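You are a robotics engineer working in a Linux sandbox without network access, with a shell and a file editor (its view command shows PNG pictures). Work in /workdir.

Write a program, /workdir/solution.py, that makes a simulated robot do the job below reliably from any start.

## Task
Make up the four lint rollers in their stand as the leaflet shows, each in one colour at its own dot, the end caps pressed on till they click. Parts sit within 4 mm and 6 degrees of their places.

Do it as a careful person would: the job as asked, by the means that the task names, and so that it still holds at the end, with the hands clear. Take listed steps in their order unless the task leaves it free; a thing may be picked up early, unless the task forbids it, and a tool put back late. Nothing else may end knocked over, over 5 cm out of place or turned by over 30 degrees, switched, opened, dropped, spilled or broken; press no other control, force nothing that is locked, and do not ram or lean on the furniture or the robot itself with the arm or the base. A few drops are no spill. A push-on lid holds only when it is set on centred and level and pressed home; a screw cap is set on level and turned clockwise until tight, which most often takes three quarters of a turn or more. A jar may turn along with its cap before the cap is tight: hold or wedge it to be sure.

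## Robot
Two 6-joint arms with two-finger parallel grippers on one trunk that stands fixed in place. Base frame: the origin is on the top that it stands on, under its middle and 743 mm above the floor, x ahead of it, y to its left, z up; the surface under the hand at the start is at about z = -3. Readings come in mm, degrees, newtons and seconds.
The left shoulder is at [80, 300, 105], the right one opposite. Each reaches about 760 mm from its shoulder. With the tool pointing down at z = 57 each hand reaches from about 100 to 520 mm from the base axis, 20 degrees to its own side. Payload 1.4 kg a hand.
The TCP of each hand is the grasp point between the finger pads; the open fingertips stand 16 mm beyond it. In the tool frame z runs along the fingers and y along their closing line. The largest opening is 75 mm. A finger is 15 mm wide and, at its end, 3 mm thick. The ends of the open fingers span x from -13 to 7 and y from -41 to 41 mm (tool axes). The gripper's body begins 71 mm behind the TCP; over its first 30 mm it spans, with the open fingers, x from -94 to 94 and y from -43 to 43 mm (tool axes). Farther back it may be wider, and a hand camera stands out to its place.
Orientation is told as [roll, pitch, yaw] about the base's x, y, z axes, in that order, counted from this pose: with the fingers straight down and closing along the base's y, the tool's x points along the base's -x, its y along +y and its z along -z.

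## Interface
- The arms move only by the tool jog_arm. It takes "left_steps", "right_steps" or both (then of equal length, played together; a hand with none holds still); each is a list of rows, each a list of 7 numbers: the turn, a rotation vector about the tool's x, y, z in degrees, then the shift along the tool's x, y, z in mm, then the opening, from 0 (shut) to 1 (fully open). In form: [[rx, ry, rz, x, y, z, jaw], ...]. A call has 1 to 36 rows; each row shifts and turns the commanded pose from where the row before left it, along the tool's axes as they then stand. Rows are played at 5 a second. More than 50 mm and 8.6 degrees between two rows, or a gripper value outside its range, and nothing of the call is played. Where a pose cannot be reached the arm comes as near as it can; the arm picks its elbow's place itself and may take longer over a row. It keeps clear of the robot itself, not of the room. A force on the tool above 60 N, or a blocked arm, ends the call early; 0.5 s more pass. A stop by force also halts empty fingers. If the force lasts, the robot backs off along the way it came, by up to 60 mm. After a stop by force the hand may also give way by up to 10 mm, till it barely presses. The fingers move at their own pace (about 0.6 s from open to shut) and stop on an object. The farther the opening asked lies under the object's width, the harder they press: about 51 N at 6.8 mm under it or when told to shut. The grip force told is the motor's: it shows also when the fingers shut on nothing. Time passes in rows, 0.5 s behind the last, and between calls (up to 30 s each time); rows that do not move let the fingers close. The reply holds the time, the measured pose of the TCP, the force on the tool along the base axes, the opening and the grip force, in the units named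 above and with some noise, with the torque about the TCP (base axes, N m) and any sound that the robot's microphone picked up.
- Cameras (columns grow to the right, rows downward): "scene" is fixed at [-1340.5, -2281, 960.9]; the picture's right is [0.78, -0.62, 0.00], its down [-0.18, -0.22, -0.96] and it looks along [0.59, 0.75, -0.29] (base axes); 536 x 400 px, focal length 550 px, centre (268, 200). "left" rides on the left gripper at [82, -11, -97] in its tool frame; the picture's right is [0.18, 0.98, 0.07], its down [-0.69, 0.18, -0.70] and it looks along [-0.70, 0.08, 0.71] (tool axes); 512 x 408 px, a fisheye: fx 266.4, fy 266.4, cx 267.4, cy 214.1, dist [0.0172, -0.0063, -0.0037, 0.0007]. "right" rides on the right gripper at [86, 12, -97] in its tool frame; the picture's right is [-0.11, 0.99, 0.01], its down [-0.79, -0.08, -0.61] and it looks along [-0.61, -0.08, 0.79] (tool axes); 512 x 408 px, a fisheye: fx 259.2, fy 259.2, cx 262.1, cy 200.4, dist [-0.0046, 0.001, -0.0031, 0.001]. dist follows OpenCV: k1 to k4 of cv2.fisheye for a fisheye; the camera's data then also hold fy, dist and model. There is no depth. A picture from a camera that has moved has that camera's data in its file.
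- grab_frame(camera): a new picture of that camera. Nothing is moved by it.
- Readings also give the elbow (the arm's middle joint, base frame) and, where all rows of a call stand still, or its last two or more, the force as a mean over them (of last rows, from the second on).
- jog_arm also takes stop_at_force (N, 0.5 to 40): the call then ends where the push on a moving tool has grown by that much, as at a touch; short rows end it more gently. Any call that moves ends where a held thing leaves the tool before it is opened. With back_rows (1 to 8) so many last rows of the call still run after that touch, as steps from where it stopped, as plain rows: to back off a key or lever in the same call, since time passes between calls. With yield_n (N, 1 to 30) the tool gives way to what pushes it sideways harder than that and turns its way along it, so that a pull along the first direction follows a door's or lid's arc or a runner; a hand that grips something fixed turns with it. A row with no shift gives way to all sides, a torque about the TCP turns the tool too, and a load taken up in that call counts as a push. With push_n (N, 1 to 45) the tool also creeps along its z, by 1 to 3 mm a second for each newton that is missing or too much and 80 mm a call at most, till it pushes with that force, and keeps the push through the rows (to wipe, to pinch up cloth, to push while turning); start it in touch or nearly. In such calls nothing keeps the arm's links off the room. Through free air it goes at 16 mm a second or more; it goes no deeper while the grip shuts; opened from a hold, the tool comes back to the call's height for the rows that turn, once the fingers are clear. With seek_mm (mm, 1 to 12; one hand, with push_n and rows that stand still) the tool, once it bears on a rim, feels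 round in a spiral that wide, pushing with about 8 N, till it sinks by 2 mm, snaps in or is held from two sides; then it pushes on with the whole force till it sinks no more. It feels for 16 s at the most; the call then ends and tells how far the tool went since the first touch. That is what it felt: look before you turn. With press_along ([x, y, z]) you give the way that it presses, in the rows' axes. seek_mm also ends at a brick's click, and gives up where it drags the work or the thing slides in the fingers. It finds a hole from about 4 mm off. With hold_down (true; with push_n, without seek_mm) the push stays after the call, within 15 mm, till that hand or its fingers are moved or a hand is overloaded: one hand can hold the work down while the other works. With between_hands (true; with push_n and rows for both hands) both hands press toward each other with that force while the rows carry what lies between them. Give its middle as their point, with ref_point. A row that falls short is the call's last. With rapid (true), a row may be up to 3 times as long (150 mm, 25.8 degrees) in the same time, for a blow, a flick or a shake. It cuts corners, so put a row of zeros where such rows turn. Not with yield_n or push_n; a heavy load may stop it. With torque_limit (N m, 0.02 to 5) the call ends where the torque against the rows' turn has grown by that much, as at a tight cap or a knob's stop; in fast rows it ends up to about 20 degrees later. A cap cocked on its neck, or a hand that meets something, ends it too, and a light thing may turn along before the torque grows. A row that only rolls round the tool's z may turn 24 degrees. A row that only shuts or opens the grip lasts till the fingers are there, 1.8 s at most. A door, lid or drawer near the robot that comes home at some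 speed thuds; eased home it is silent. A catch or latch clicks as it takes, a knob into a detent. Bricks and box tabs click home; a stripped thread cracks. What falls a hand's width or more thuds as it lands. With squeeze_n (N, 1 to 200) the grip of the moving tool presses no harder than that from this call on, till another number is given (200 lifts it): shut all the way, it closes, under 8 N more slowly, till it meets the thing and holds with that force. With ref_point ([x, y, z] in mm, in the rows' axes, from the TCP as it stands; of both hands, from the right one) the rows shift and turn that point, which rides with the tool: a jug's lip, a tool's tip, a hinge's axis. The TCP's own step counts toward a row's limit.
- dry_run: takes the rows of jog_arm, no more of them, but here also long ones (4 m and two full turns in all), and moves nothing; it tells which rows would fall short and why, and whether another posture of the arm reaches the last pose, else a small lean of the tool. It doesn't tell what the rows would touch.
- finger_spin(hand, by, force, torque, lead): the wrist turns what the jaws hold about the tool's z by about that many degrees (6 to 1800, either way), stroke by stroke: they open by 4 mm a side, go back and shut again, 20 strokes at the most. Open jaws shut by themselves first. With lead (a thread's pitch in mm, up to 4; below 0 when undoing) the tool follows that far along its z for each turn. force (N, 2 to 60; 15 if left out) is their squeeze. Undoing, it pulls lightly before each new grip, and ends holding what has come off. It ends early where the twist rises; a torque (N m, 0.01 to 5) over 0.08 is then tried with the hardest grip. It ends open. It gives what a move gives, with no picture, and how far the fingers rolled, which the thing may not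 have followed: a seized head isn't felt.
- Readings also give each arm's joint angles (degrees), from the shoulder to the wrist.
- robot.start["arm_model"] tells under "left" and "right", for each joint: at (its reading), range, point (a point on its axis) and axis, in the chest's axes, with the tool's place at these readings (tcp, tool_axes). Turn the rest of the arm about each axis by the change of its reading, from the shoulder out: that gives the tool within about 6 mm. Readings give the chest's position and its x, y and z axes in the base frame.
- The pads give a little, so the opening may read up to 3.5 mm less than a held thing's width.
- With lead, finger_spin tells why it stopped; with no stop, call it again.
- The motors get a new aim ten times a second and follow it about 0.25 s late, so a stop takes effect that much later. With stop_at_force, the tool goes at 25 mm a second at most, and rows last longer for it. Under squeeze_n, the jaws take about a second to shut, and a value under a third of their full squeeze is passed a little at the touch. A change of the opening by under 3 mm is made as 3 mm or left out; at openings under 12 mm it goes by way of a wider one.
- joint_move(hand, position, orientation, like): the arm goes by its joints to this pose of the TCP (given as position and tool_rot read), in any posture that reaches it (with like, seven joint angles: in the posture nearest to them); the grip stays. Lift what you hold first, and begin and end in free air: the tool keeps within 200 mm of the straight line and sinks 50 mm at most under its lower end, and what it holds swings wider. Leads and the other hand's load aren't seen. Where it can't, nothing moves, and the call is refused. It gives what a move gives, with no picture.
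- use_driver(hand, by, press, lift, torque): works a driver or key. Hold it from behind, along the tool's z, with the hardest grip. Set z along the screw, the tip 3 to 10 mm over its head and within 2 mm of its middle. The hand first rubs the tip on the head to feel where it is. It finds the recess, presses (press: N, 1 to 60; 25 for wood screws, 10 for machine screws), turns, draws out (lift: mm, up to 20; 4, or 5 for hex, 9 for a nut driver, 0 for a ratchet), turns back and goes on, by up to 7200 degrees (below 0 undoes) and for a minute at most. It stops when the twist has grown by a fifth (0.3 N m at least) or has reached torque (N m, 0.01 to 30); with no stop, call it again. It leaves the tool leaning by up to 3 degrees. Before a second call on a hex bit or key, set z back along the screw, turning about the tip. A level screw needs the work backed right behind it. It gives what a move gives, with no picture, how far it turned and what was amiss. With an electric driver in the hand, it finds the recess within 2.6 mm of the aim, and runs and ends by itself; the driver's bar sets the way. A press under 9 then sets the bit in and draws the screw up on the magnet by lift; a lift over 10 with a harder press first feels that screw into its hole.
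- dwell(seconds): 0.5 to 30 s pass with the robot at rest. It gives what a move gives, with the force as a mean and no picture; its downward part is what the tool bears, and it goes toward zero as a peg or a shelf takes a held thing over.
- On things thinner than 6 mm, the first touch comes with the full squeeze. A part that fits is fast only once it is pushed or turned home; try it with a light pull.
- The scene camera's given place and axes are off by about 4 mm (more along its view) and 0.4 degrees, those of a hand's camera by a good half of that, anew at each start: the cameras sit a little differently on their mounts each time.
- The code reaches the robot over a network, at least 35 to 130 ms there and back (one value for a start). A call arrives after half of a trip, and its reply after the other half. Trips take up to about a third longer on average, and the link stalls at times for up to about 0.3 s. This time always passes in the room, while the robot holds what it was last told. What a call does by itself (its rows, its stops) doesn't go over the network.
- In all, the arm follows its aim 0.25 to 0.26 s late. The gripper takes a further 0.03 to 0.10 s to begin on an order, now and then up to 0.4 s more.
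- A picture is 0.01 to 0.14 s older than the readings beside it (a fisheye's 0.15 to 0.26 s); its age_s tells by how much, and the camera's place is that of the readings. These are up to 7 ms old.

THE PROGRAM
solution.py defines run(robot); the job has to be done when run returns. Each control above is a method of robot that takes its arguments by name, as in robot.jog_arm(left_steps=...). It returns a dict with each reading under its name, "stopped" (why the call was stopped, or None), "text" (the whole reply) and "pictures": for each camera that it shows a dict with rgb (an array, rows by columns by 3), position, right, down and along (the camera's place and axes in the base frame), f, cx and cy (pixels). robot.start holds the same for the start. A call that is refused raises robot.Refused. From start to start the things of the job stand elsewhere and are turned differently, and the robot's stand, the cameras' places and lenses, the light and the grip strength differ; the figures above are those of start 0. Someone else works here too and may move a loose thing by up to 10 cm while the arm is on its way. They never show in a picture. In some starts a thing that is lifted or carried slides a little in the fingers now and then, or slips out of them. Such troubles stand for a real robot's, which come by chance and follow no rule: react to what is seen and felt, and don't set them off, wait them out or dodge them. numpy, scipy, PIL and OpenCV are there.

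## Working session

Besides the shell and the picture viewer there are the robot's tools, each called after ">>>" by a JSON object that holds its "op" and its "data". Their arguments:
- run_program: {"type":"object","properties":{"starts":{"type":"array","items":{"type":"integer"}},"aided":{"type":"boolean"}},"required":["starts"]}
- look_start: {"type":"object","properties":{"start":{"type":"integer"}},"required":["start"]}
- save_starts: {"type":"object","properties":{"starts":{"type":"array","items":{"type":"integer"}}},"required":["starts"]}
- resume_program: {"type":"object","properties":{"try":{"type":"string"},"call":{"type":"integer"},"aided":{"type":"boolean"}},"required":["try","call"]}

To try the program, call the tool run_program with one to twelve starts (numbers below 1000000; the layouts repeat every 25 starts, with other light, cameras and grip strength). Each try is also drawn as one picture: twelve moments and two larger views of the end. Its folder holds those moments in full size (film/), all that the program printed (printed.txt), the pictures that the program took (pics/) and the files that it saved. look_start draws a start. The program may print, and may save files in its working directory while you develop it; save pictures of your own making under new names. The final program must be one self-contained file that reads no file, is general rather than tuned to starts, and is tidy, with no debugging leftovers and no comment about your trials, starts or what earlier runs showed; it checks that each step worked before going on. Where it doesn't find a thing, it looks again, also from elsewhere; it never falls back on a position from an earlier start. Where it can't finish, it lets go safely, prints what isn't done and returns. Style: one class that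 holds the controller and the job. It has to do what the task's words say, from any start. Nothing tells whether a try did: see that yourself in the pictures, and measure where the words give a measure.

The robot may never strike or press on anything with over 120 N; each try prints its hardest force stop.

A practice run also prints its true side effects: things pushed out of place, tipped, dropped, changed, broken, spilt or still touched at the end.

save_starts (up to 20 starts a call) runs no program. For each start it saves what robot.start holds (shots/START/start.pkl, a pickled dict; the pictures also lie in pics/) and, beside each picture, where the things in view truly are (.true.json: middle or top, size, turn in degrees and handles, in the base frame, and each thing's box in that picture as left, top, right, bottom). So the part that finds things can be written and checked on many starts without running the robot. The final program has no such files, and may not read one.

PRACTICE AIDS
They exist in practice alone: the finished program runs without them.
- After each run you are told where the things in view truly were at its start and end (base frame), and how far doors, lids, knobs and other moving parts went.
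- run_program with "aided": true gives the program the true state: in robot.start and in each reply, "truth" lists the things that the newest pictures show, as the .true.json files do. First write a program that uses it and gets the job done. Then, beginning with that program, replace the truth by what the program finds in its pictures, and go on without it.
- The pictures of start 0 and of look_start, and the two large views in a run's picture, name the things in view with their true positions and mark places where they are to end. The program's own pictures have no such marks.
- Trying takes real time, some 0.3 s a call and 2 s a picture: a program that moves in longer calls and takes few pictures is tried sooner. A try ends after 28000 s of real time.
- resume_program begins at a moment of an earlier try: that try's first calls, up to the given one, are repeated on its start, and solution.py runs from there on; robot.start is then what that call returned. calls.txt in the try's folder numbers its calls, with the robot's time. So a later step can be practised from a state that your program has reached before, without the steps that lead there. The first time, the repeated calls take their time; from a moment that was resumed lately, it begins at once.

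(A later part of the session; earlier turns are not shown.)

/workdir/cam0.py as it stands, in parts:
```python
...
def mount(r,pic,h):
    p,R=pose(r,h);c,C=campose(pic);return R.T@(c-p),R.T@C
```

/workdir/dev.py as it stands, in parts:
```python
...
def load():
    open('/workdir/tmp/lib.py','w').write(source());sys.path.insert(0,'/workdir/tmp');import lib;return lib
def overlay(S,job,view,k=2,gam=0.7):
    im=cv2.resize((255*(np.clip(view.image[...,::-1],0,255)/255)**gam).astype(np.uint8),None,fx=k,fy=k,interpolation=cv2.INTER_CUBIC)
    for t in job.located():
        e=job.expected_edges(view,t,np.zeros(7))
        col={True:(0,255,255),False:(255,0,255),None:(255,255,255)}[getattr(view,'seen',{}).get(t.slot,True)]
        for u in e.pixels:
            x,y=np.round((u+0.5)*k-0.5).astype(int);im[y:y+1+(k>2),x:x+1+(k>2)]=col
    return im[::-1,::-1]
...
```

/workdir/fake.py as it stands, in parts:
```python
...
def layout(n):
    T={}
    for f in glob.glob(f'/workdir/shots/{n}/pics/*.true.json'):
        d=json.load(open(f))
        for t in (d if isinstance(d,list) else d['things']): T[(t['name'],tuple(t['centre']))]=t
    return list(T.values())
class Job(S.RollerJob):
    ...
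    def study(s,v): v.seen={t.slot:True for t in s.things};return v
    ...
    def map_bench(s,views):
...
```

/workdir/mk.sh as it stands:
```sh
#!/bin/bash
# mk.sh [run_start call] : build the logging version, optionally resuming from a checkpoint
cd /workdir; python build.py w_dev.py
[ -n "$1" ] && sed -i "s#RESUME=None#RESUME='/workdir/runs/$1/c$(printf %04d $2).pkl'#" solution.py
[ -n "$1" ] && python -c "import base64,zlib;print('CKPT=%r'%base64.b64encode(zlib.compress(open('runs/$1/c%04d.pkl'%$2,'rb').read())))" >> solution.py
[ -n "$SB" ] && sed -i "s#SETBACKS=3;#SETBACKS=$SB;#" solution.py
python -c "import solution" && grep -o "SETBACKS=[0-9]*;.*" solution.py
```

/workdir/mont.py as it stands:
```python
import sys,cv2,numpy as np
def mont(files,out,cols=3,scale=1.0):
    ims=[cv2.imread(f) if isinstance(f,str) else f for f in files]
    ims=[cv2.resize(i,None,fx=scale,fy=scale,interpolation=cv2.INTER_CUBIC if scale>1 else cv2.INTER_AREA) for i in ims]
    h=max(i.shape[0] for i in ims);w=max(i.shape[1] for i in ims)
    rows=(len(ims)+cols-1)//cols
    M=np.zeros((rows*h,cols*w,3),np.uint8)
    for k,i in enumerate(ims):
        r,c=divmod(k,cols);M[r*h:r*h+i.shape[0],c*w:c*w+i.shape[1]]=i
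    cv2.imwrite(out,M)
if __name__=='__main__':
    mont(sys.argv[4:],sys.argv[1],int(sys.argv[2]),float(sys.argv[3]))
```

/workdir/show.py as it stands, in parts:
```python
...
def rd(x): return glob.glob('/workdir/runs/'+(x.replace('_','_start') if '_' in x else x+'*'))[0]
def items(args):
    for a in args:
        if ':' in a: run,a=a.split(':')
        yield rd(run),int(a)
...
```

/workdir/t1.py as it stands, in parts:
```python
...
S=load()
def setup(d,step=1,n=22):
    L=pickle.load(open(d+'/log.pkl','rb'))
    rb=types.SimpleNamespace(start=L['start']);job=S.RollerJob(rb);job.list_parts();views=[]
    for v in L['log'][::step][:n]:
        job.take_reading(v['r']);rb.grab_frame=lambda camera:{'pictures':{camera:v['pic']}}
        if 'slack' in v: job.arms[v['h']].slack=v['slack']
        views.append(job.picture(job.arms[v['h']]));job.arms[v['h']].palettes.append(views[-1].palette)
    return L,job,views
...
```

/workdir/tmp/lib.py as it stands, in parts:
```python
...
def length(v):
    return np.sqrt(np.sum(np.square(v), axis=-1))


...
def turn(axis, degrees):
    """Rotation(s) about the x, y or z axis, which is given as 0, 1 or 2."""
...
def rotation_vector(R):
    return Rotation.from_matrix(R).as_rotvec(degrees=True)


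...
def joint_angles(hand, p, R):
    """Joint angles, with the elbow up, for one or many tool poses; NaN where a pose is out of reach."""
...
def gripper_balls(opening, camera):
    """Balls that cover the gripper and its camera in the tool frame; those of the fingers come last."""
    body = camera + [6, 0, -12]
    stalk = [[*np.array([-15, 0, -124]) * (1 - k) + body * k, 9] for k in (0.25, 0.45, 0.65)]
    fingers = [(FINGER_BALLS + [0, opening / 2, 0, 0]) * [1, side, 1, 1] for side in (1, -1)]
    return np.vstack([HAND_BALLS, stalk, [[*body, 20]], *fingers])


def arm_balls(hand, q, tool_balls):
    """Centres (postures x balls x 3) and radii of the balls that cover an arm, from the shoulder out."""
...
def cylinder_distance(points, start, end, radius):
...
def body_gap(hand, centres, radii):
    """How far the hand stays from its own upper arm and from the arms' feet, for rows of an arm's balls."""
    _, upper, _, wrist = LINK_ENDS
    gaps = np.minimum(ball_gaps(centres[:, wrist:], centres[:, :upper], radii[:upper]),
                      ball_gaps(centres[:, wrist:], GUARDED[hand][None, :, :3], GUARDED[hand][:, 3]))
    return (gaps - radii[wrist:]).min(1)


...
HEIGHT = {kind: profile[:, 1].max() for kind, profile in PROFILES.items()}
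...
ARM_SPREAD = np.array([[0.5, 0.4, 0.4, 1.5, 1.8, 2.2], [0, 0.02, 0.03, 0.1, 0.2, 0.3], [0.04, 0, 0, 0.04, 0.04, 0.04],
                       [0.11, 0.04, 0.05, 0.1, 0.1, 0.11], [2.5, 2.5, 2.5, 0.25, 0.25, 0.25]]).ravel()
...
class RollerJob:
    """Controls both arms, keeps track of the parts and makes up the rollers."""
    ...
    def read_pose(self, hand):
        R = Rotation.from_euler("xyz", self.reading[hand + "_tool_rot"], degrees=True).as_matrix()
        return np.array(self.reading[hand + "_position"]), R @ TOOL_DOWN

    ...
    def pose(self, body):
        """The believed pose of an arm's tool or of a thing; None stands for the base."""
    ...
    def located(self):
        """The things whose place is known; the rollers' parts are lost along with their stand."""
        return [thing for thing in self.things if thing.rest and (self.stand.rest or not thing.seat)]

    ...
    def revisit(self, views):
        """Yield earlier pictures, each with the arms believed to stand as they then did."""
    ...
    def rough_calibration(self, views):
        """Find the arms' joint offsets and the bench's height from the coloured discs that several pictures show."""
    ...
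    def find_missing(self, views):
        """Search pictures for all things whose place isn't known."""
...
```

```bash
cd /workdir && export OMP_NUM_THREADS=1; SB=6 ./mk.sh; cat t1.py; cat > t42.py <<'E'
from show import *
for d in sorted(glob.glob('runs/02[46]_start*')):
    cs=sorted(glob.glob(d+'/c*.pkl'))
    for c in (cs[0],cs[-1]):
        j=S.RollerJob.__new__(S.RollerJob);vars(j).update(pickle.load(open(c,'rb')))
        print(c[5:],*[a.errors[S.OFFSET].round(1) for a in j.arms.values()])
E
python t42.py
```

```text
SETBACKS=6;RESUME=None
from dev import *
from mont import mont
S=load()
def setup(d,step=1,n=22):
    L=pickle.load(open(d+'/log.pkl','rb'))
    rb=types.SimpleNamespace(start=L['start']);job=S.RollerJob(rb);job.list_parts();views=[]
    for v in L['log'][::step][:n]:
        job.take_reading(v['r']);rb.grab_frame=lambda camera:{'pictures':{camera:v['pic']}}
        if 'slack' in v: job.arms[v['h']].slack=v['slack']
        views.append(job.picture(job.arms[v['h']]));job.arms[v['h']].palettes.append(views[-1].palette)
    return L,job,views
if __name__=='__main__':
  for d in sys.argv[1:]:
    t=time.time();L,job,views=setup(d)
    job.map_bench(views);print(d,'%.0fs bench %.1f scale %.3f'%(time.time()-t,job.bench,job.scale),[(x.kind,x.colour) for x in job.things if not x.rest])
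    if 'truth' not in L['start']: continue
    e=np.array([d for n,d in compare(S,job,L['start']['truth'])]);ok=abs(e).max(1)<20
    print('  err mean',e[ok].mean(0),'sd',e[ok].std(0),'missed',[t['centre'] for t,k in zip(L['start']['truth'],ok) if not k])
    print('  boxes',*[np.r_[(b[0]-b[1]@(b[2]*[1,1,1]))[:2],(b[0]-b[1]@(b[2]*[1,-1,1]))[:2]].astype(int) for b in job.boxes])
  mont([overlay(S,job,v,1) for v in job.revisit(views)],'tmp/a.png',5,0.78)
024_start0/c0079.pkl [ 0.9 -0.5  0.5  2.6 -1.8  1.4] [ 1.9  0.1  0.  -1.   0.8  0.8]
024_start0/c1331.pkl [ 1.1  0.  -0.8  3.3 -1.4  1.4] [ 1.5 -0.1 -1.1 -0.5  0.3  1.3]
024_start2/c0078.pkl [-0.5 -0.1 -0.1 -1.5  0.2  0.3] [-0.5 -0.1  0.  -0.5 -0.6 -1. ]
024_start2/c1073.pkl [-0.2 -0.  -0.4 -1.7  0.5  0.5] [-0.9 -0.1 -0.2 -0.5 -0.9 -0.9]
024_start4/c0078.pkl [ 0.1 -0.4  0.2  0.8 -1.3  3.5] [ 0.5 -0.3 -0.1 -0.6 -0.6  4. ]
024_start4/c1095.pkl [ 0.3  0.3 -0.5  1.1 -1.2  3.5] [ 0.2 -0.1 -0.6 -0.8 -0.8  4.4]
024_start5/c0078.pkl [ 1.1 -0.4  0.4 -0.  -0.   0.7] [ 2.3 -0.3 -0.2 -2.5  2.4  2.3]
024_start5/c0331.pkl [ 1.3  0.1 -0.1 -0.1  0.1  1. ] [ 1.9 -0.2 -0.4 -2.4  2.3  2.4]
026_start10/c0082.pkl [-0.1 -0.4  0.3  1.1 -1.8  1.1] [ 0.6 -0.1  0.1  0.2 -0.3 -0.7]
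026_start10/c0971.pkl [ 0.1 -0.1 -0.8  1.8 -1.7  1.1] [ 0.4  0.2 -1.1  1.  -0.7 -0.3]
026_start11/c0142.pkl [ 1.5 -0.4  0.2  1.7 -0.6 -0.6] [ 1.5 -0.2 -0.9 -1.8 -1.4  1.1]
026_start11/c1262.pkl [ 1.6 -0.2  0.2  1.7 -0.8 -0.7] [ 1.3 -0.1 -1.1 -2.1 -1.5  1.4]
026_start12/c0082.pkl [ 0.1 -0.3  0.9  1.  -3.5  1.8] [ 2.1 -0.2 -0.2 -1.2  2.5  3.5]
026_start12/c1126.pkl [ 0.1  0.5 -0.8  2.2 -3.5  1.8] [ 1.9  0.2 -1.1 -0.6  2.2  4. ]
026_start13/c0078.pkl [-0.1 -0.2 -0.3  1.5  2.6  3.8] [-0.8 -0.1  0.1  3.2 -1.6  3.4]
026_start13/c1133.pkl [ 0.3 -0.3  0.3  1.1  2.7  3.9] [-1.4  0.2 -0.6  2.7 -2.2  3.2]
026_start5/c0079.pkl [ 1.1 -0.4  0.4 -0.  -0.1  0.7] [ 2.2 -0.2 -0.2 -2.6  2.4  2.3]
026_start5/c1057.pkl [ 1.3 -0.  -0.4  0.1  0.2  0.7] [ 1.8 -0.1 -0.6 -2.5  2.3  2.7]
026_start7/c0082.pkl [-0.2 -0.  -0.  -0.7  1.7  2.8] [-0.5  0.1  0.2  0.5  0.3 -1. ]
026_start7/c1062.pkl [-0.1  0.3 -0.9 -0.3  2.   2.7] [-1.   0.2 -1.1  1.1  0.1 -0.7]
026_start8/c0078.pkl [ 0.  -0.4  0.4  0.5 -0.4  0.4] [ 0.7 -0.2  0.3 -0.3  1.2 -4.2]
026_start8/c1297.pkl [-0.   0.8 -1.5  1.1 -0.4  0.3] [ 0.3  0.  -0.6  0.3  0.9 -3.5]
026_start9/c0119.pkl [-3.6 -0.6 -0.1 -6.5 -3.8 -5.3] [-2.1 -0.2  0.3 -0.7  0.5  0. ]
026_start9/c0641.pkl [-3.6 -0.5 -0.  -6.6 -3.7 -5.2] [-2.4 -0.2  0.4 -0.6  0.5  0. ]
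```

```bash
cd /workdir && export OMP_NUM_THREADS=1; python - <<'E'
import pickle,collections
out=pickle.load(open('runs/027_start9/g2.pkl','rb'))
def lab(t):
    if 'every row' in t: return '.'
    if 'no clear posture' in t: return 'B' if 'body' in t else 'O' if 'other arm' in t else 'S' if 'itself' in t else 'X'
    return 'o'
for hand in ('left','right'):
  for lean in range(-30,65,5):
    row=[]
    for jaw in (75,56):
        d={h:lab(t) for a,l,h,q,j,t in out if a==hand and l==lean and j==jaw}
        row.append(''.join(d.get(h,' ') for h in range(0,360,10)))
    print(hand[0],'%3d'%lean,'|'.join(row))
import re
C=collections.Counter(re.sub(r'-?\d+(\.\d+)?','#',t)[20:200] for *_,t in out)
for k,v in C.most_common(9): print(v,k)
E
grep -n "def gather_blobs" -A42 src/b_vision.py; grep -n "def round_blobs" -A32 src/b_vision.py
```

```text
l -30 XXXBBBBBBB       XXXXBBBBBooooooXXXX|XXXBBBBBBB       XXXXBBBBBooooooXXXX
l -25 BBBBBBBBB  B   XXXXXXBBBBBoooo..BBBB|BBBBBBBBB  B   XXXXXXBBBBBooooooBBBB
l -20 BBBBBBBB    BBBXXXXXXBBBBBooooo.BBBB|BBBBBBBB    BBBXXXXXXBBBBBooooooBBBB
l -15 BBBBBBB      BXXXXXXXBBBBBoooooBBBBB|BBBBBBB      BXXXXXXXBBBBBBooooBBBBB
l -10 BBBBBBB      BXXXXXXXBBBBBBBBooBBBBB|BBBBBBB      XXXXXXXXBBBBBBBBooBBBBB
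l  -5 BBBBBB        XXXXXXBBBBBBBBBBoBBBBB|BBBBBB        XXXXXXBBBBBBBBBBBBBBBB
l   0 BBBBBB         XXXXXBBBBBBBBBBoBBBBB|BBBBBB         XXXXXBBBBBBBBBBBBBBBB
l   5 BBBBB          XXXXXBBBBBBBBBBBBBBBB|BBBBB          XXXXXBBBBBBBBBBBBBBBB
l  10 BBBB            XXXXBBBBBBBBBBBBBBBB|BBBB            XXXXBBBBBBBBBBBBBBBB
l  15 BBBB            XXXXBBBBBBBBBBBBBBBB|BBBB            XXXXBBBBBBBBBBBBBBBB
l  20 BBB              XXXBBBBBBBBBBBBBBBB|BBB              XXXBBBBBBBBBBBBBBBB
l  25 BB                XXXXBBBBBBBBBBBBBB|BB                XXXXBBBBBBBBBBBBBB
l  30 BB                 XXXXBBBBBBBBBBBBB|BB                 XXXXBBBBBBBBBBBBB
l  35 B                  XXXXXBBBBBBBBBBBB|B                  XXXXXBBBBBBBBBBBB
l  40                     XXXXXBBBBBBBBBBB|                    XXXXXBBBBBBBBBBB
l  45                      XXXXXBBBBBBBBB |                     XXXXXBBBBBBBBB 
l  50                       XXXXX  BBBBB  |                      XXXXX  BBBBB  
l  55                        XXXX  B      |                       XXXX  B      
l  60                         XXX         |                        XXX         
r -30 B                XXXXX          .BBB|B                XXXXX          ..BB
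r -25 BB               XXXXX          .BBB|BB               XXXXX          .BBB
r -20 BB               XXXXX           BBB|BB               XXXXo           BBB
r -15 BB              BXXXXX           BBB|BB              BXXXXo           BBB
r -10 BBB            BBXXXXX           BBB|BBB            BBXXXXo           BBB
r  -5 BBBBB         BBBXXXXX           BBB|BBBBB         BBBXXXXX           BBB
r   0 BBBBBBBOOOOOOOBBBXXXXX           BBB|BBBBBBBOOOOOOOOBBXXXXX           BBB
r   5 BBBBBBBOOOOOOBBBBXXXX            BBB|BBBBBBBOOOOOOBBBBXXXX            BBB
r  10 BBBBBBBBOOOOBBBBBXXXX             BB|BBBBBBBBOOOOBBBBBXXXX             BB
r  15 BBBBBBBB..BBBBBBBXXXX             BB|BBBBBBBBBBBBBBBBBXXXX             BB
r  20 BBBBBBBoo.BBBBBBBXXXX             BB|BBBBBBBBo.BBBBBBBXXXX             BB
r  25 BBBBBBBBBo.BBBBBBXXX              BB|BBBBBBBBBoBBBBBBBXXX              BB
r  30 BBBBBBBBBo.BBBBBBXXX               B|BBBBBBBBBo.BBBBBBXXX               B
r  35 BBBBBBBBBB..BBBBBXX                B|BBBBBBBBBB.BBBBBBXX                B
r  40 BBBBBoBBBB..BBBBBXX                 |BBBBBBBBBB..BBBBBXX                 
r  45 BBBBBoBBBB..BBBBBXX                 |BBBBBoBBBB..BBBBBXX                 
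r  50 BBBBBBBBBB..oBBBBXX                 |BBBBBBBBBB..oBBBBXX                 
r  55 BBBBBBBBBB...BBBBX                  |BBBBBBBBBB...BBBBX                  
r  60  BBBBBBBBB...BBBBX                  | BBBBBBBBB....BBBX                  
519  short: row # (row #: the arm would meet the robot's body; short by # mm and # degrees; no clear posture reaches the last pose from here)
333 l short: row # (row #: the arm would meet the robot's body; short by # mm and # degrees; no clear posture reaches the last pose from here)
180  short: row # (row #: joint # at its end (# is at the shoulder); short by # mm and # degrees; no clear posture reaches the last pose from here)
134 l short: row # (row #: the arm would meet the robot's body; short by # mm and # degrees; no clear posture reaches the last pose from here; it does with the tool turned by [#, #, #]
117 l short: row # (row #: joint # at its end (# is at the shoulder); short by # mm and # degrees; no clear posture reaches the last pose from here)
47  short: row # (row #: the arm would meet the robot's body; short by # mm and # degrees; no clear posture reaches the last pose from here; it does with the tool turned by [#, #, #] 
43 h
42  short: row # (row #: the arm would meet the robot's body; short by # mm and # degrees; another posture of the arm reaches the last pose)
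19 l short: row # (row #: the arm would meet the other arm; short by # mm and # degrees; no clear posture reaches the last pose from here; it does with the tool turned by [#, #, #] de
173:def gather_blobs(blobs, bench, tolerance):
174-    """For each kind and colour, the groups of blobs that the pictures place alike, the best attested first."""
175-    sightings, groups = {}, {}
176-    for blob in blobs:
177-        named = name_blob(blob, bench)
178-        if named:
179-            sightings.setdefault((named[0], blob.colour), []).append((blob, named[1]))
180-    for key, seen in sightings.items():
181-        places = np.array([place for _, place in seen])
182-        votes = np.array([unit(place - blob.view.p)[2] ** 2 for blob, place in seen])
183-        near, groups[key] = length(places[:, None] - places) < tolerance, []
184-        while votes.any() and len(groups[key]) < 5:
185-            members = np.flatnonzero(near[np.argmax(near @ votes)] & (votes > 0))
186-            groups[key].append(Record(blobs=[seen[i][0] for i in members], place=np.median(places[members], 0)))
187-            votes[members] = 0
188-    return groups
189-
190-
191-def row_of_dots(groups):
192-    """The four dots, in the order of the colours, that stand in the most even row of the right length; else None."""
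193-    rows = []
194-    for choice in product(*[groups.get(("dot", colour), []) for colour in COLOURS]):
195-        dots = np.array([group.place for group in choice])
196-        steps = np.diff(dots[np.argsort(dots @ (dots[1] - dots[0]))], axis=0)
197-        unevenness = length(steps - steps.mean(0)).max()
198-        if unevenness < 8 and abs(length(steps.mean(0)) / SOCKET_PITCH - 1) < 0.2:
199-            rows.append((unevenness, dots))
200-    return min(rows, key=lambda row: row[0])[1] if rows else None
201-
202-
203-def plan_view(view, height):
204-    """Pixels of the bench grid raised to this height, and where the picture shows them well."""
205-    points = BENCH_GRID + np.float32(Z * height - view.p)
206-    pixels = project(view.lens, points @ view.R.astype(np.float32)).astype(np.float32)
207-    steep = view.p[2] - height > 0.27 * length(points)
208-    return pixels, (sample(view.room, pixels, cv2.INTER_NEAREST) > 0) & steep
209-
210-
211-def tint_shares(views, height):
212-    """For each cell at this height, the share of the pictures that show each tint there, and how many show it."""
213-    counts = np.zeros((len(TINTS),) + BENCH_GRID.shape[:2], np.float32)
214-    for view in views:
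215-        pixels, seen = plan_view(view, height)
139:def round_blobs(view):
140-    """The whole, roundish patches of each colour in a picture."""
141-    blobs = []
142-    inner = cv2.erode(view.room, np.ones((5, 5)))
143-    brightness = cv2.GaussianBlur(view.image.max(2), (0, 0), 0.8)
144-    for colour in COLOURS:
145-        mask = cv2.morphologyEx((view.paints == TINTS.index(colour)).astype(np.uint8), cv2.MORPH_OPEN, np.ones((3, 3)))
146-        for border in cv2.findContours(mask, cv2.RETR_EXTERNAL, cv2.CHAIN_APPROX_NONE)[0]:
147-            pixels = border[:, 0]
148-            if cv2.contourArea(border) < 40 or not inner[pixels[:, 1], pixels[:, 0]].all():
149-                continue
150-            centre, axes, angle = cv2.fitEllipse(border)
151-            shape = turn(2, angle)[:2, :2] * axes / 2
152-            if min(axes) < 0.35 * max(axes) or np.std(length((pixels - centre) @ np.linalg.inv(shape).T)) > 0.075:
153-                continue
154-            disc = np.mgrid[-0.4:0.41:0.05, -0.4:0.41:0.05].reshape(2, -1).T @ shape.T + centre
155-            middle = sample(brightness, disc)
156-            blobs.append(Record(view=view, colour=colour, centre=np.array(centre), border=pixels,
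157-                                holed=middle.min() < 0.62 * np.percentile(middle, 75)))
158-    return blobs
159-
160-
161-def name_blob(blob, bench):
162-    """Which kind of part a blob is, judged by its size on the bench, and where its middle lies; else None."""
163-    for kind in ["ring"] if blob.holed else ["cap", "dot"]:
164-        height = bench + PROFILES[kind][:, 1].mean()
165-        middle = on_level(blob.view, blob.centre, height)
166-        sight = unit(middle - blob.view.p)
167-        width = np.ptp(on_level(blob.view, blob.border, height) @ unit(np.cross(sight, Z)))
168-        if sight[2] < -0.42 and 0.72 < width / (2 * RADIUS[kind]) < 1.3:
169-            return kind, middle
170-    return None
171-
```

```bash
cd /workdir && export OMP_NUM_THREADS=1; cat > t43.py <<'E'
from show import *
j=S.RollerJob.__new__(S.RollerJob);vars(j).update(pickle.load(open(rd('026_9')+'/c0585.pkl','rb')))
out=pickle.load(open('runs/027_start9/g2.pkl','rb'))
def lab(t):
    if 'every row' in t: return '.'
    if 'no clear posture' in t: return 'B' if 'body' in t else 'O' if 'other arm' in t else 'X'
    return '.'
for hand in S.SIDE:
  o=[]
  for a,l,h,q,jaw,t in out:
    if a==hand and jaw==75 and lab(t)!='X':
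        c,r=S.arm_balls(a,np.array(q)[None],S.gripper_balls(75,j.arms[a].mount[0]));b=S.body_gap(a,c,r)[0];m=np.array([S.cylinder_distance(c[0],*m)-r for m in S.MAST])
        if lab(t)=='.' or (b>0 and m.min()>-12): o.append('%s l%d h%d b%.0f m%.0f(%d/%d)'%(lab(t),l,h,b,m.min(),*np.unravel_index(m.argmin(),m.shape)))
  print(hand,'; '.join(sorted(o)))
E
python t43.py
```

```text
left . l-10 h290 b-2 m22(0/51); . l-10 h300 b2 m35(0/51); . l-15 h260 b-7 m-0(1/13); . l-15 h270 b-7 m8(0/51); . l-15 h280 b-3 m10(0/51); . l-15 h290 b4 m20(0/51); . l-15 h300 b2 m34(0/51); . l-20 h260 b-3 m-9(1/13); . l-20 h270 b2 m3(0/51); . l-20 h280 b6 m7(0/51); . l-20 h290 b9 m18(0/51); . l-20 h300 b3 m34(0/51); . l-20 h310 b-4 m50(0/50); . l-25 h260 b-2 m-12(1/12); . l-25 h270 b6 m-0(0/51); . l-25 h280 b12 m5(0/51); . l-25 h290 b10 m17(0/51); . l-25 h300 b4 m33(0/51); . l-25 h310 b-3 m49(0/50); . l-30 h260 b0 m-14(1/12); . l-30 h270 b8 m-3(0/51); . l-30 h280 b15 m2(0/51); . l-30 h290 b11 m16(0/51); . l-30 h300 b5 m33(0/51); . l-30 h310 b-2 m48(0/50); . l-5 h300 b2 m36(0/51); . l0 h300 b1 m39(0/51)
right . l-25 h320 b-19 m37(0/49); . l-30 h320 b-18 m37(0/49); . l15 h80 b2 m-5(1/29); . l15 h90 b-4 m3(1/29); . l20 h70 b-2 m-13(1/29); . l20 h80 b5 m-12(1/29); . l20 h90 b-1 m-2(1/29); . l25 h100 b-5 m12(0/29); . l25 h90 b1 m-6(1/29); . l30 h100 b-4 m5(0/29); . l30 h90 b3 m-11(0/29); . l35 h100 b-3 m3(0/29); . l35 h110 b-9 m27(0/29); . l40 h100 b-2 m3(0/29); . l40 h110 b-8 m27(0/29); . l40 h50 b-10 m-9(0/29); . l45 h100 b-2 m3(0/29); . l45 h110 b-8 m27(0/29); . l45 h50 b-9 m-10(0/29); . l50 h100 b-1 m3(0/29); . l50 h110 b-8 m28(0/29); . l50 h120 b-14 m30(0/38); . l55 h100 b-1 m3(0/29); . l55 h110 b-7 m28(0/29); . l55 h120 b-14 m27(0/38); . l60 h100 b-0 m3(0/29); . l60 h110 b-7 m26(0/38); . l60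 h120 b-13 m25(0/38); O l10 h80 b0 m3(1/29)
```

```bash
cd /workdir && export OMP_NUM_THREADS=1; cat > t44.py <<'E'
from t1 import *
from show import rd
for a in sys.argv[1:]:
    L,job,views=setup(rd(a));ls=S.least_squares
    def f(*a,**k):
        r=ls(*a,**k);print(' nfev',r.nfev,'cost %.0f'%r.cost,'n',len(r.fun),'big',(abs(r.fun)>4).sum(),r.x[:19].round(1));return r
    S.least_squares=f;gb=S.gather_blobs
    def g(*a):
        r=gb(*a);print('  ',*['%s%s%s L%dR%d/%d'%(k[1][0],k[0],tuple(int(x) for x in v[0].place[:2]),sum(b.view.arm.hand=='left' for b in v[0].blobs),sum(b.view.arm.hand=='right' for b in v[0].blobs),sum(len(x.blobs) for x in v)) for k,v in r.items()]);return r
    S.gather_blobs=g;print(a);job.rough_calibration(views);S.least_squares=ls;S.gather_blobs=gb
    job.find_missing(views);print('  after',*[a.errors[S.OFFSET].round(1) for a in job.arms.values()],[(x.kind,x.colour) for x in job.things if not x.rest])
E
timeout 500 python t44.py 026_9 026_11
```

```text
026_9
   rring(357, 243) L4R0/9 bring(468, 197) L5R1/9 oring(166, -281) L0R1/5 odot(229, 35) L4R4/8 bcap(448, -216) L0R6/8 bdot(239, -49) L3R6/10 ocap(366, 20) L3R5/9 gring(332, -137) L2R0/4 rcap(452, 27) L2R5/8 rdot(261, -202) L0R5/11 gcap(376, -186) L0R9/11 gdot(250, -128) L1R5/6
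 nfev 17 cost 32 n 229 big 3 [-3.  -0.1 -0.1 -6.5 -3.3 -4.5 -1.3  1.5  1.1 -2.  -0.   0.1 -0.5  0.3 -0.  -1.2 -0.8  3.  -2.2]
   rring(400, 214) L6R0/10 bring(522, 176) L5R1/11 oring(168, -288) L3R1/5 odot(245, 14) L4R4/8 gring(382, -199) L3R1/5 bcap(452, -230) L0R6/8 bdot(252, -59) L4R6/10 ocap(381, 5) L4R5/9 rcap(464, 9) L3R5/8 rdot(266, -208) L2R5/11 gcap(381, -197) L2R9/11 gdot(259, -134) L1R5/6
 nfev 19 cost 38 n 274 big 3 [-3.2 -0.3 -0.2 -6.5 -3.5 -4.9 -1.8  1.6  2.6 -2.1 -0.1  0.2 -0.6  0.3 -0.  -1.  -0.9  3.8 -3.2]
  after [-3.6 -0.5 -0.2 -6.3 -4.  -5.3] [-2.  -0.3  0.2 -0.6  0.9  0.1] [('handle', 'green')]
026_11
   gring(507, 73) L4R2/12 odot(227, -4) L4R4/10 oring(86, -80) L3R2/5 bdot(223, -84) L4R5/10 bring(119, 24) L3R3/8 ocap(334, -106) L3R5/8 rring(375, -193) L2R9/15 rdot(206, -247) L1R3/7 gdot(216, -167) L1R4/5 rcap(461, -32) L0R6/6 gcap(437, -119) L0R4/5 bcap(418, -266) L0R8/8
 nfev 10 cost 23 n 259 big 0 [ 1.2 -0.2  0.1  2.3 -0.8 -0.9  0.4  2.1  0.6  1.5 -0.2 -0.3 -2.  -1.8  1.2  3.3  0.5  0.3 -6.2]
   gring(497, 101) L5R2/12 odot(228, 17) L4R4/10 oring(87, -62) L3R2/5 bdot(222, -64) L4R5/11 bring(116, 43) L3R3/8 ocap(335, -81) L3R5/8 rring(382, -169) L2R9/15 rdot(210, -227) L1R3/7 gdot(216, -146) L1R4/5 rcap(460, -4) L0R6/6 gcap(447, -91) L0R4/5 bcap(430, -244) L0R8/8
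 nfev 13 cost 23 n 262 big 0 [ 1.3 -0.2  0.1  2.3 -0.8 -0.9  0.2  2.2  0.7  1.6 -0.2 -0.3 -2.1 -1.8  1.2  3.3  0.5  0.4 -6.3]
  after [ 1.4 -0.2  0.1  1.9 -0.8 -0.7] [ 1.6 -0.2 -0.6 -1.8 -1.1  1.3] [('handle', 'green')]
```

```bash
cd /workdir && export OMP_NUM_THREADS=1; cat dev.py | head -60; cat > t45.py <<'E'
from show import *
from fake import layout
for a in sys.argv[1:]:
    d=rd(a);n=int(a.split('_')[1]);T=layout(n%25)
    j=S.RollerJob.__new__(S.RollerJob);vars(j).update(pickle.load(open(sorted(glob.glob(d+'/c*.pkl'))[0],'rb')))
    A=[];B=[]
    for t in T:
        k=t['name'].split()[-1];c=np.array(t['centre'])
        xs=[j.pose(x)[0]+j.pose(x)[1][:,2]*S.HEIGHT.get(k,0)*j.scale/2 for x in j.located() if x.kind==k]
        if xs: x=min(xs,key=lambda x:S.length((x-c)[:2]));A.append(c[0]+1j*c[1]);B.append(x[0]+1j*x[1])
    A,B=np.array(A),np.array(B);m,b=np.linalg.lstsq(np.c_[A,np.ones(len(A))],B,rcond=None)[0]
    print(a,len(A),'rot %.1f scale %.3f'%(np.angle(m,deg=True),abs(m)),'shift at shoulders',np.round((m-1)*(60+300j)+b),np.round((m-1)*(60-300j)+b),'res %.1f max %.1f'%(np.std(B-m*A-b),abs(B-m*A-b).max()))
E
python t45.py 024_0 024_2 024_4 026_5 026_7 026_8 026_9 026_10 026_11 026_12 026_13
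```

```text
import glob,pickle,time,sys,numpy as np,cv2,types
np.set_printoptions(precision=2,suppress=True,linewidth=200)
def source(): return ''.join(open(f).read() for f in sorted(glob.glob('/workdir/src/[a-y]_*.py')))
def load():
    open('/workdir/tmp/lib.py','w').write(source());sys.path.insert(0,'/workdir/tmp');import lib;return lib
def overlay(S,job,view,k=2,gam=0.7):
    im=cv2.resize((255*(np.clip(view.image[...,::-1],0,255)/255)**gam).astype(np.uint8),None,fx=k,fy=k,interpolation=cv2.INTER_CUBIC)
    for t in job.located():
        e=job.expected_edges(view,t,np.zeros(7))
        col={True:(0,255,255),False:(255,0,255),None:(255,255,255)}[getattr(view,'seen',{}).get(t.slot,True)]
        for u in e.pixels:
            x,y=np.round((u+0.5)*k-0.5).astype(int);im[y:y+1+(k>2),x:x+1+(k>2)]=col
    return im[::-1,::-1]
def compare(S,job,truth):
    out=[]
    for t in truth:
        n=t['name'].split();kind={'stand':'stand','handle':'handle','ring':'ring','core':'core','refill':'refill','cap':'cap'}[n[-1]]
        c=[x for x in job.located() if x.kind==kind and (n[0] not in S.COLOURS or x.colour==n[0])]
        if not c: out.append((t['name'],np.full(3,999.)));continue
        d=[job.pose(x)[0]+job.pose(x)[1][:,2]*job.scale*S.HEIGHT['socket' if kind=='stand' else kind]/2-t['centre'] for x in c]
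        out.append((t['name'],min(d,key=np.linalg.norm)))
    return out
024_0 16 rot 1.6 scale 0.999 shift at shoulders (-14-0j) (3+0j) res 1.4 max 4.8
024_2 16 rot -0.6 scale 0.996 shift at shoulders (7-0j) (-0+2j) res 0.5 max 0.8
024_4 16 rot 0.6 scale 0.995 shift at shoulders (-5+2j) (1+5j) res 1.9 max 6.0
026_5 16 rot 1.1 scale 0.997 shift at shoulders (-0-1j) (11+1j) res 0.6 max 1.4
026_7 16 rot -0.7 scale 1.001 shift at shoulders (1-0j) (-7-1j) res 0.8 max 2.1
026_8 16 rot 0.1 scale 1.001 shift at shoulders (-4-1j) (-3-2j) res 1.0 max 2.3
026_9 16 rot -5.8 scale 0.942 shift at shoulders (82-5j) (25+33j) res 77.7 max 285.6
026_10 16 rot 0.4 scale 1.001 shift at shoulders (-7+2j) (-3+1j) res 0.8 max 2.1
026_11 16 rot 1.7 scale 0.995 shift at shoulders (-8-0j) (10+3j) res 0.8 max 1.3
026_12 16 rot 1.0 scale 1.003 shift at shoulders (-9+3j) (2+2j) res 0.6 max 1.4
026_13 16 rot -0.8 scale 0.991 shift at shoulders (-4-1j) (-12+5j) res 0.7 max 1.3
```

```bash
cd /workdir && export OMP_NUM_THREADS=1; cat > t46.py <<'E'
from t1 import *
from show import rd
from fake import layout
out={}
for a in sys.argv[1:]:
    d=rd(a);n=int(a.split('_')[1]);T=layout(n%25);L,j,views=setup(d);j.rough_calibration(views);j.find_missing(views)
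    A=[];B=[]
    for t in T:
        k=t['name'].split()[-1];c=np.array(t['centre'])
        xs=[j.pose(x)[0]+j.pose(x)[1][:,2]*S.HEIGHT.get(k,0)*j.scale/2 for x in j.located() if x.kind==k]
        if xs:
            x=min(xs,key=lambda x:S.length((x-c)[:2]))
            if S.length((x-c)[:2])<40: A.append(c[0]+1j*c[1]);B.append(x[0]+1j*x[1]);dz=c[2]-x[2] if k=='core' else locals().get('dz',0)
            else: print('  unmatched',t['name'],c)
    A,B=np.array(A),np.array(B);m,b=np.linalg.lstsq(np.c_[B,np.ones(len(A))],A,rcond=None)[0];print(a,'rot %.1f scale %.3f res %.1f dz %.1f'%(np.angle(m,deg=True),abs(m),np.std(A-m*B-b),dz))
    rows={'left':[],'right':[]}
    for v in j.revisit(views):
        j.study(v);p,R=j.pose(v.arm);w=m*(p[0]+1j*p[1])+b;p=np.array([w.real,w.imag,(p[2]-47)*abs(m)+47+dz]);R=S.turn(2,np.angle(m,deg=True))@R
        p0,R0=j.read_pose(v.arm.hand);q=S.joint_angles(v.arm.hand,p,R)
        rows[v.arm.hand].append(np.r_[(p-p0)@R0,S.rotation_vector(R0.T@R),q-v.arm.q])
    for h,r in rows.items(): r=np.array(r);print('  ',h[0],'tool',r[:,:6].mean(0).round(1),r[:,:6].std(0).round(1),'joint',r[:,6:].mean(0).round(1),r[:,6:].std(0).round(1))
    out[a]=rows
pickle.dump(out,open('tmp/err.pkl','wb'))
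E
timeout 570 python t46.py 026_9 024_0 026_11 026_13 026_12
```

```text
  unmatched green guard ring [ 54. 163.   5.]
026_9 rot 2.5 scale 1.022 res 12.0 dz 3.8
   l tool [-7.7 -6.2 -5.2 -3.2 -6.6 -4.4] [ 7.6 17.6  3.4  1.6  0.8  0.2] joint [-2.8 -4.   2.7 -4.9 -4.3 -6.8] [3.8 1.7 2.2 1.3 0.7 3.8]
   r tool [ 0.  -4.1 -5.   0.9 -0.2 -0.4] [3.7 4.1 0.9 0.3 0.3 0.2] joint [-0.3 -0.  -1.2  1.1  0.9 -0.7] [1.  0.8 0.9 0.4 0.3 0.9]
024_0 rot -1.6 scale 1.001 res 1.4 dz 2.9
   l tool [ 3.   7.5 -1.9 -1.9  3.   2.3] [4.5 7.4 1.5 0.7 0.4 0.2] joint [ 0.2  2.5 -3.   3.7 -1.8  2.4] [1.6 1.  1.7 1.  0.2 1.5]
   r tool [-1.4  0.5  0.2  0.8 -0.5  0.4] [0.9 1.2 0.6 0.3 0.2 0.2] joint [ 0.5 -0.1  0.1 -0.4  0.8  0.9] [0.3 0.2 0.1 0.2 0.3 0.3]
  unmatched green roller handle [ 329. -508.   23.]
026_11 rot -1.8 scale 1.008 res 0.8 dz 2.3
   l tool [ 1.1  3.7 -2.3 -1.   2.2 -0.3] [3.3 4.3 0.9 0.5 0.2 0.2] joint [ 0.3  2.1 -2.7  2.9 -0.9  0. ] [0.9 0.7 1.4 0.8 0.2 0.8]
   r tool [-2.8  4.7 -3.9 -1.2 -2.1  1.4] [2.4 5.4 1.6 0.6 0.4 0.1] joint [ 0.1 -1.3  0.4 -1.2 -1.1  1.5] [1.3 0.4 0.6 0.4 0.3 1.3]
026_13 rot 0.8 scale 1.009 res 0.7 dz 0.1
   l tool [ 0.9  0.6 -2.   2.4  1.4  3.1] [1.8 2.7 0.5 0.5 0.7 0.2] joint [ 1.1  1.3 -1.8  2.   2.6  4.2] [0.5 0.5 1.  0.6 0.2 0.3]
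   r tool [ 4.2 -0.6 -1.9 -1.2  3.6  3.4] [6.1 5.8 1.1 0.9 0.4 0.3] joint [-1.5  2.6 -3.   4.  -1.5  1.9] [1.3 1.3 2.  1.1 0.3 1.2]
026_12 rot -1.0 scale 0.997 res 0.6 dz 3.9
   l tool [ 1.5  7.3  0.5 -3.4  2.   2.8] [2.5 5.7 1.4 0.5 0.8 0.2] joint [-0.9  1.8 -1.6  2.1 -3.4  1.9] [1.1 0.6 1.1 0.7 0.3 1.1]
   r tool [-1.3 -1.2 -2.3  2.4 -1.1  2.4] [0.9 1.9 0.6 0.3 0.5 0.1] joint [ 0.8 -0.6  0.  -0.4  2.6  3.2] [0.3 0.1 0.3 0.2 0.2 0.3]
```

```bash
cd /workdir && export OMP_NUM_THREADS=1; cat > t45.py <<'E'
from t1 import *
from show import rd
from fake import layout
import os
if os.environ.get('W'): S.ARM_SPREAD[:6]=[1.5,0.4,0.4,2.2,2,2.5]
for a in sys.argv[1:]:
    d=rd(a);n=int(a.split('_')[1]);T=layout(n%25);L,j,views=setup(d);j.map_bench(views)
    A=[];B=[];N=[]
    for t in T:
        k=t['name'].split()[-1];c=np.array(t['centre'])
        xs=[j.pose(x)[0]+j.pose(x)[1][:,2]*S.HEIGHT.get(k,0)*j.scale/2 for x in j.located() if x.kind==k and (x.colour in t['name'] or x.colour not in S.COLOURS)]
        if xs: x=min(xs,key=lambda x:S.length((x-c)[:2]));A.append(c[0]+1j*c[1]);B.append(x[0]+1j*x[1]);N.append(t['name'])
    A,B=np.array(A),np.array(B);ok=abs(A-B)<45
    for k in range(3): m,b=np.linalg.lstsq(np.c_[A,np.ones(len(A))][ok],B[ok],rcond=None)[0];e=B-m*A-b;ok=abs(e)<max(3*np.median(abs(e)),3)
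    print(a,'rot %.1f scale %.3f res %.1f'%(np.angle(m,deg=True),abs(m),np.std(e[ok])),[(n,np.round(x)) for n,x,k in zip(N,e,ok) if not k],'missing',[(x.kind,x.colour) for x in j.things if not x.rest])
mont([overlay(S,j,v,1) for v in j.revisit(views[11:15]+views[3:7])],'tmp/a.png',4,0.9)
E
W=1 timeout 500 python t45.py 026_11 026_9
```

```text
026_11 rot 1.8 scale 0.992 res 0.8 [] missing [('handle', 'green')]
026_9 rot -2.6 scale 0.996 res 0.6 [] missing [('ring', 'green'), ('handle', 'green')]
```

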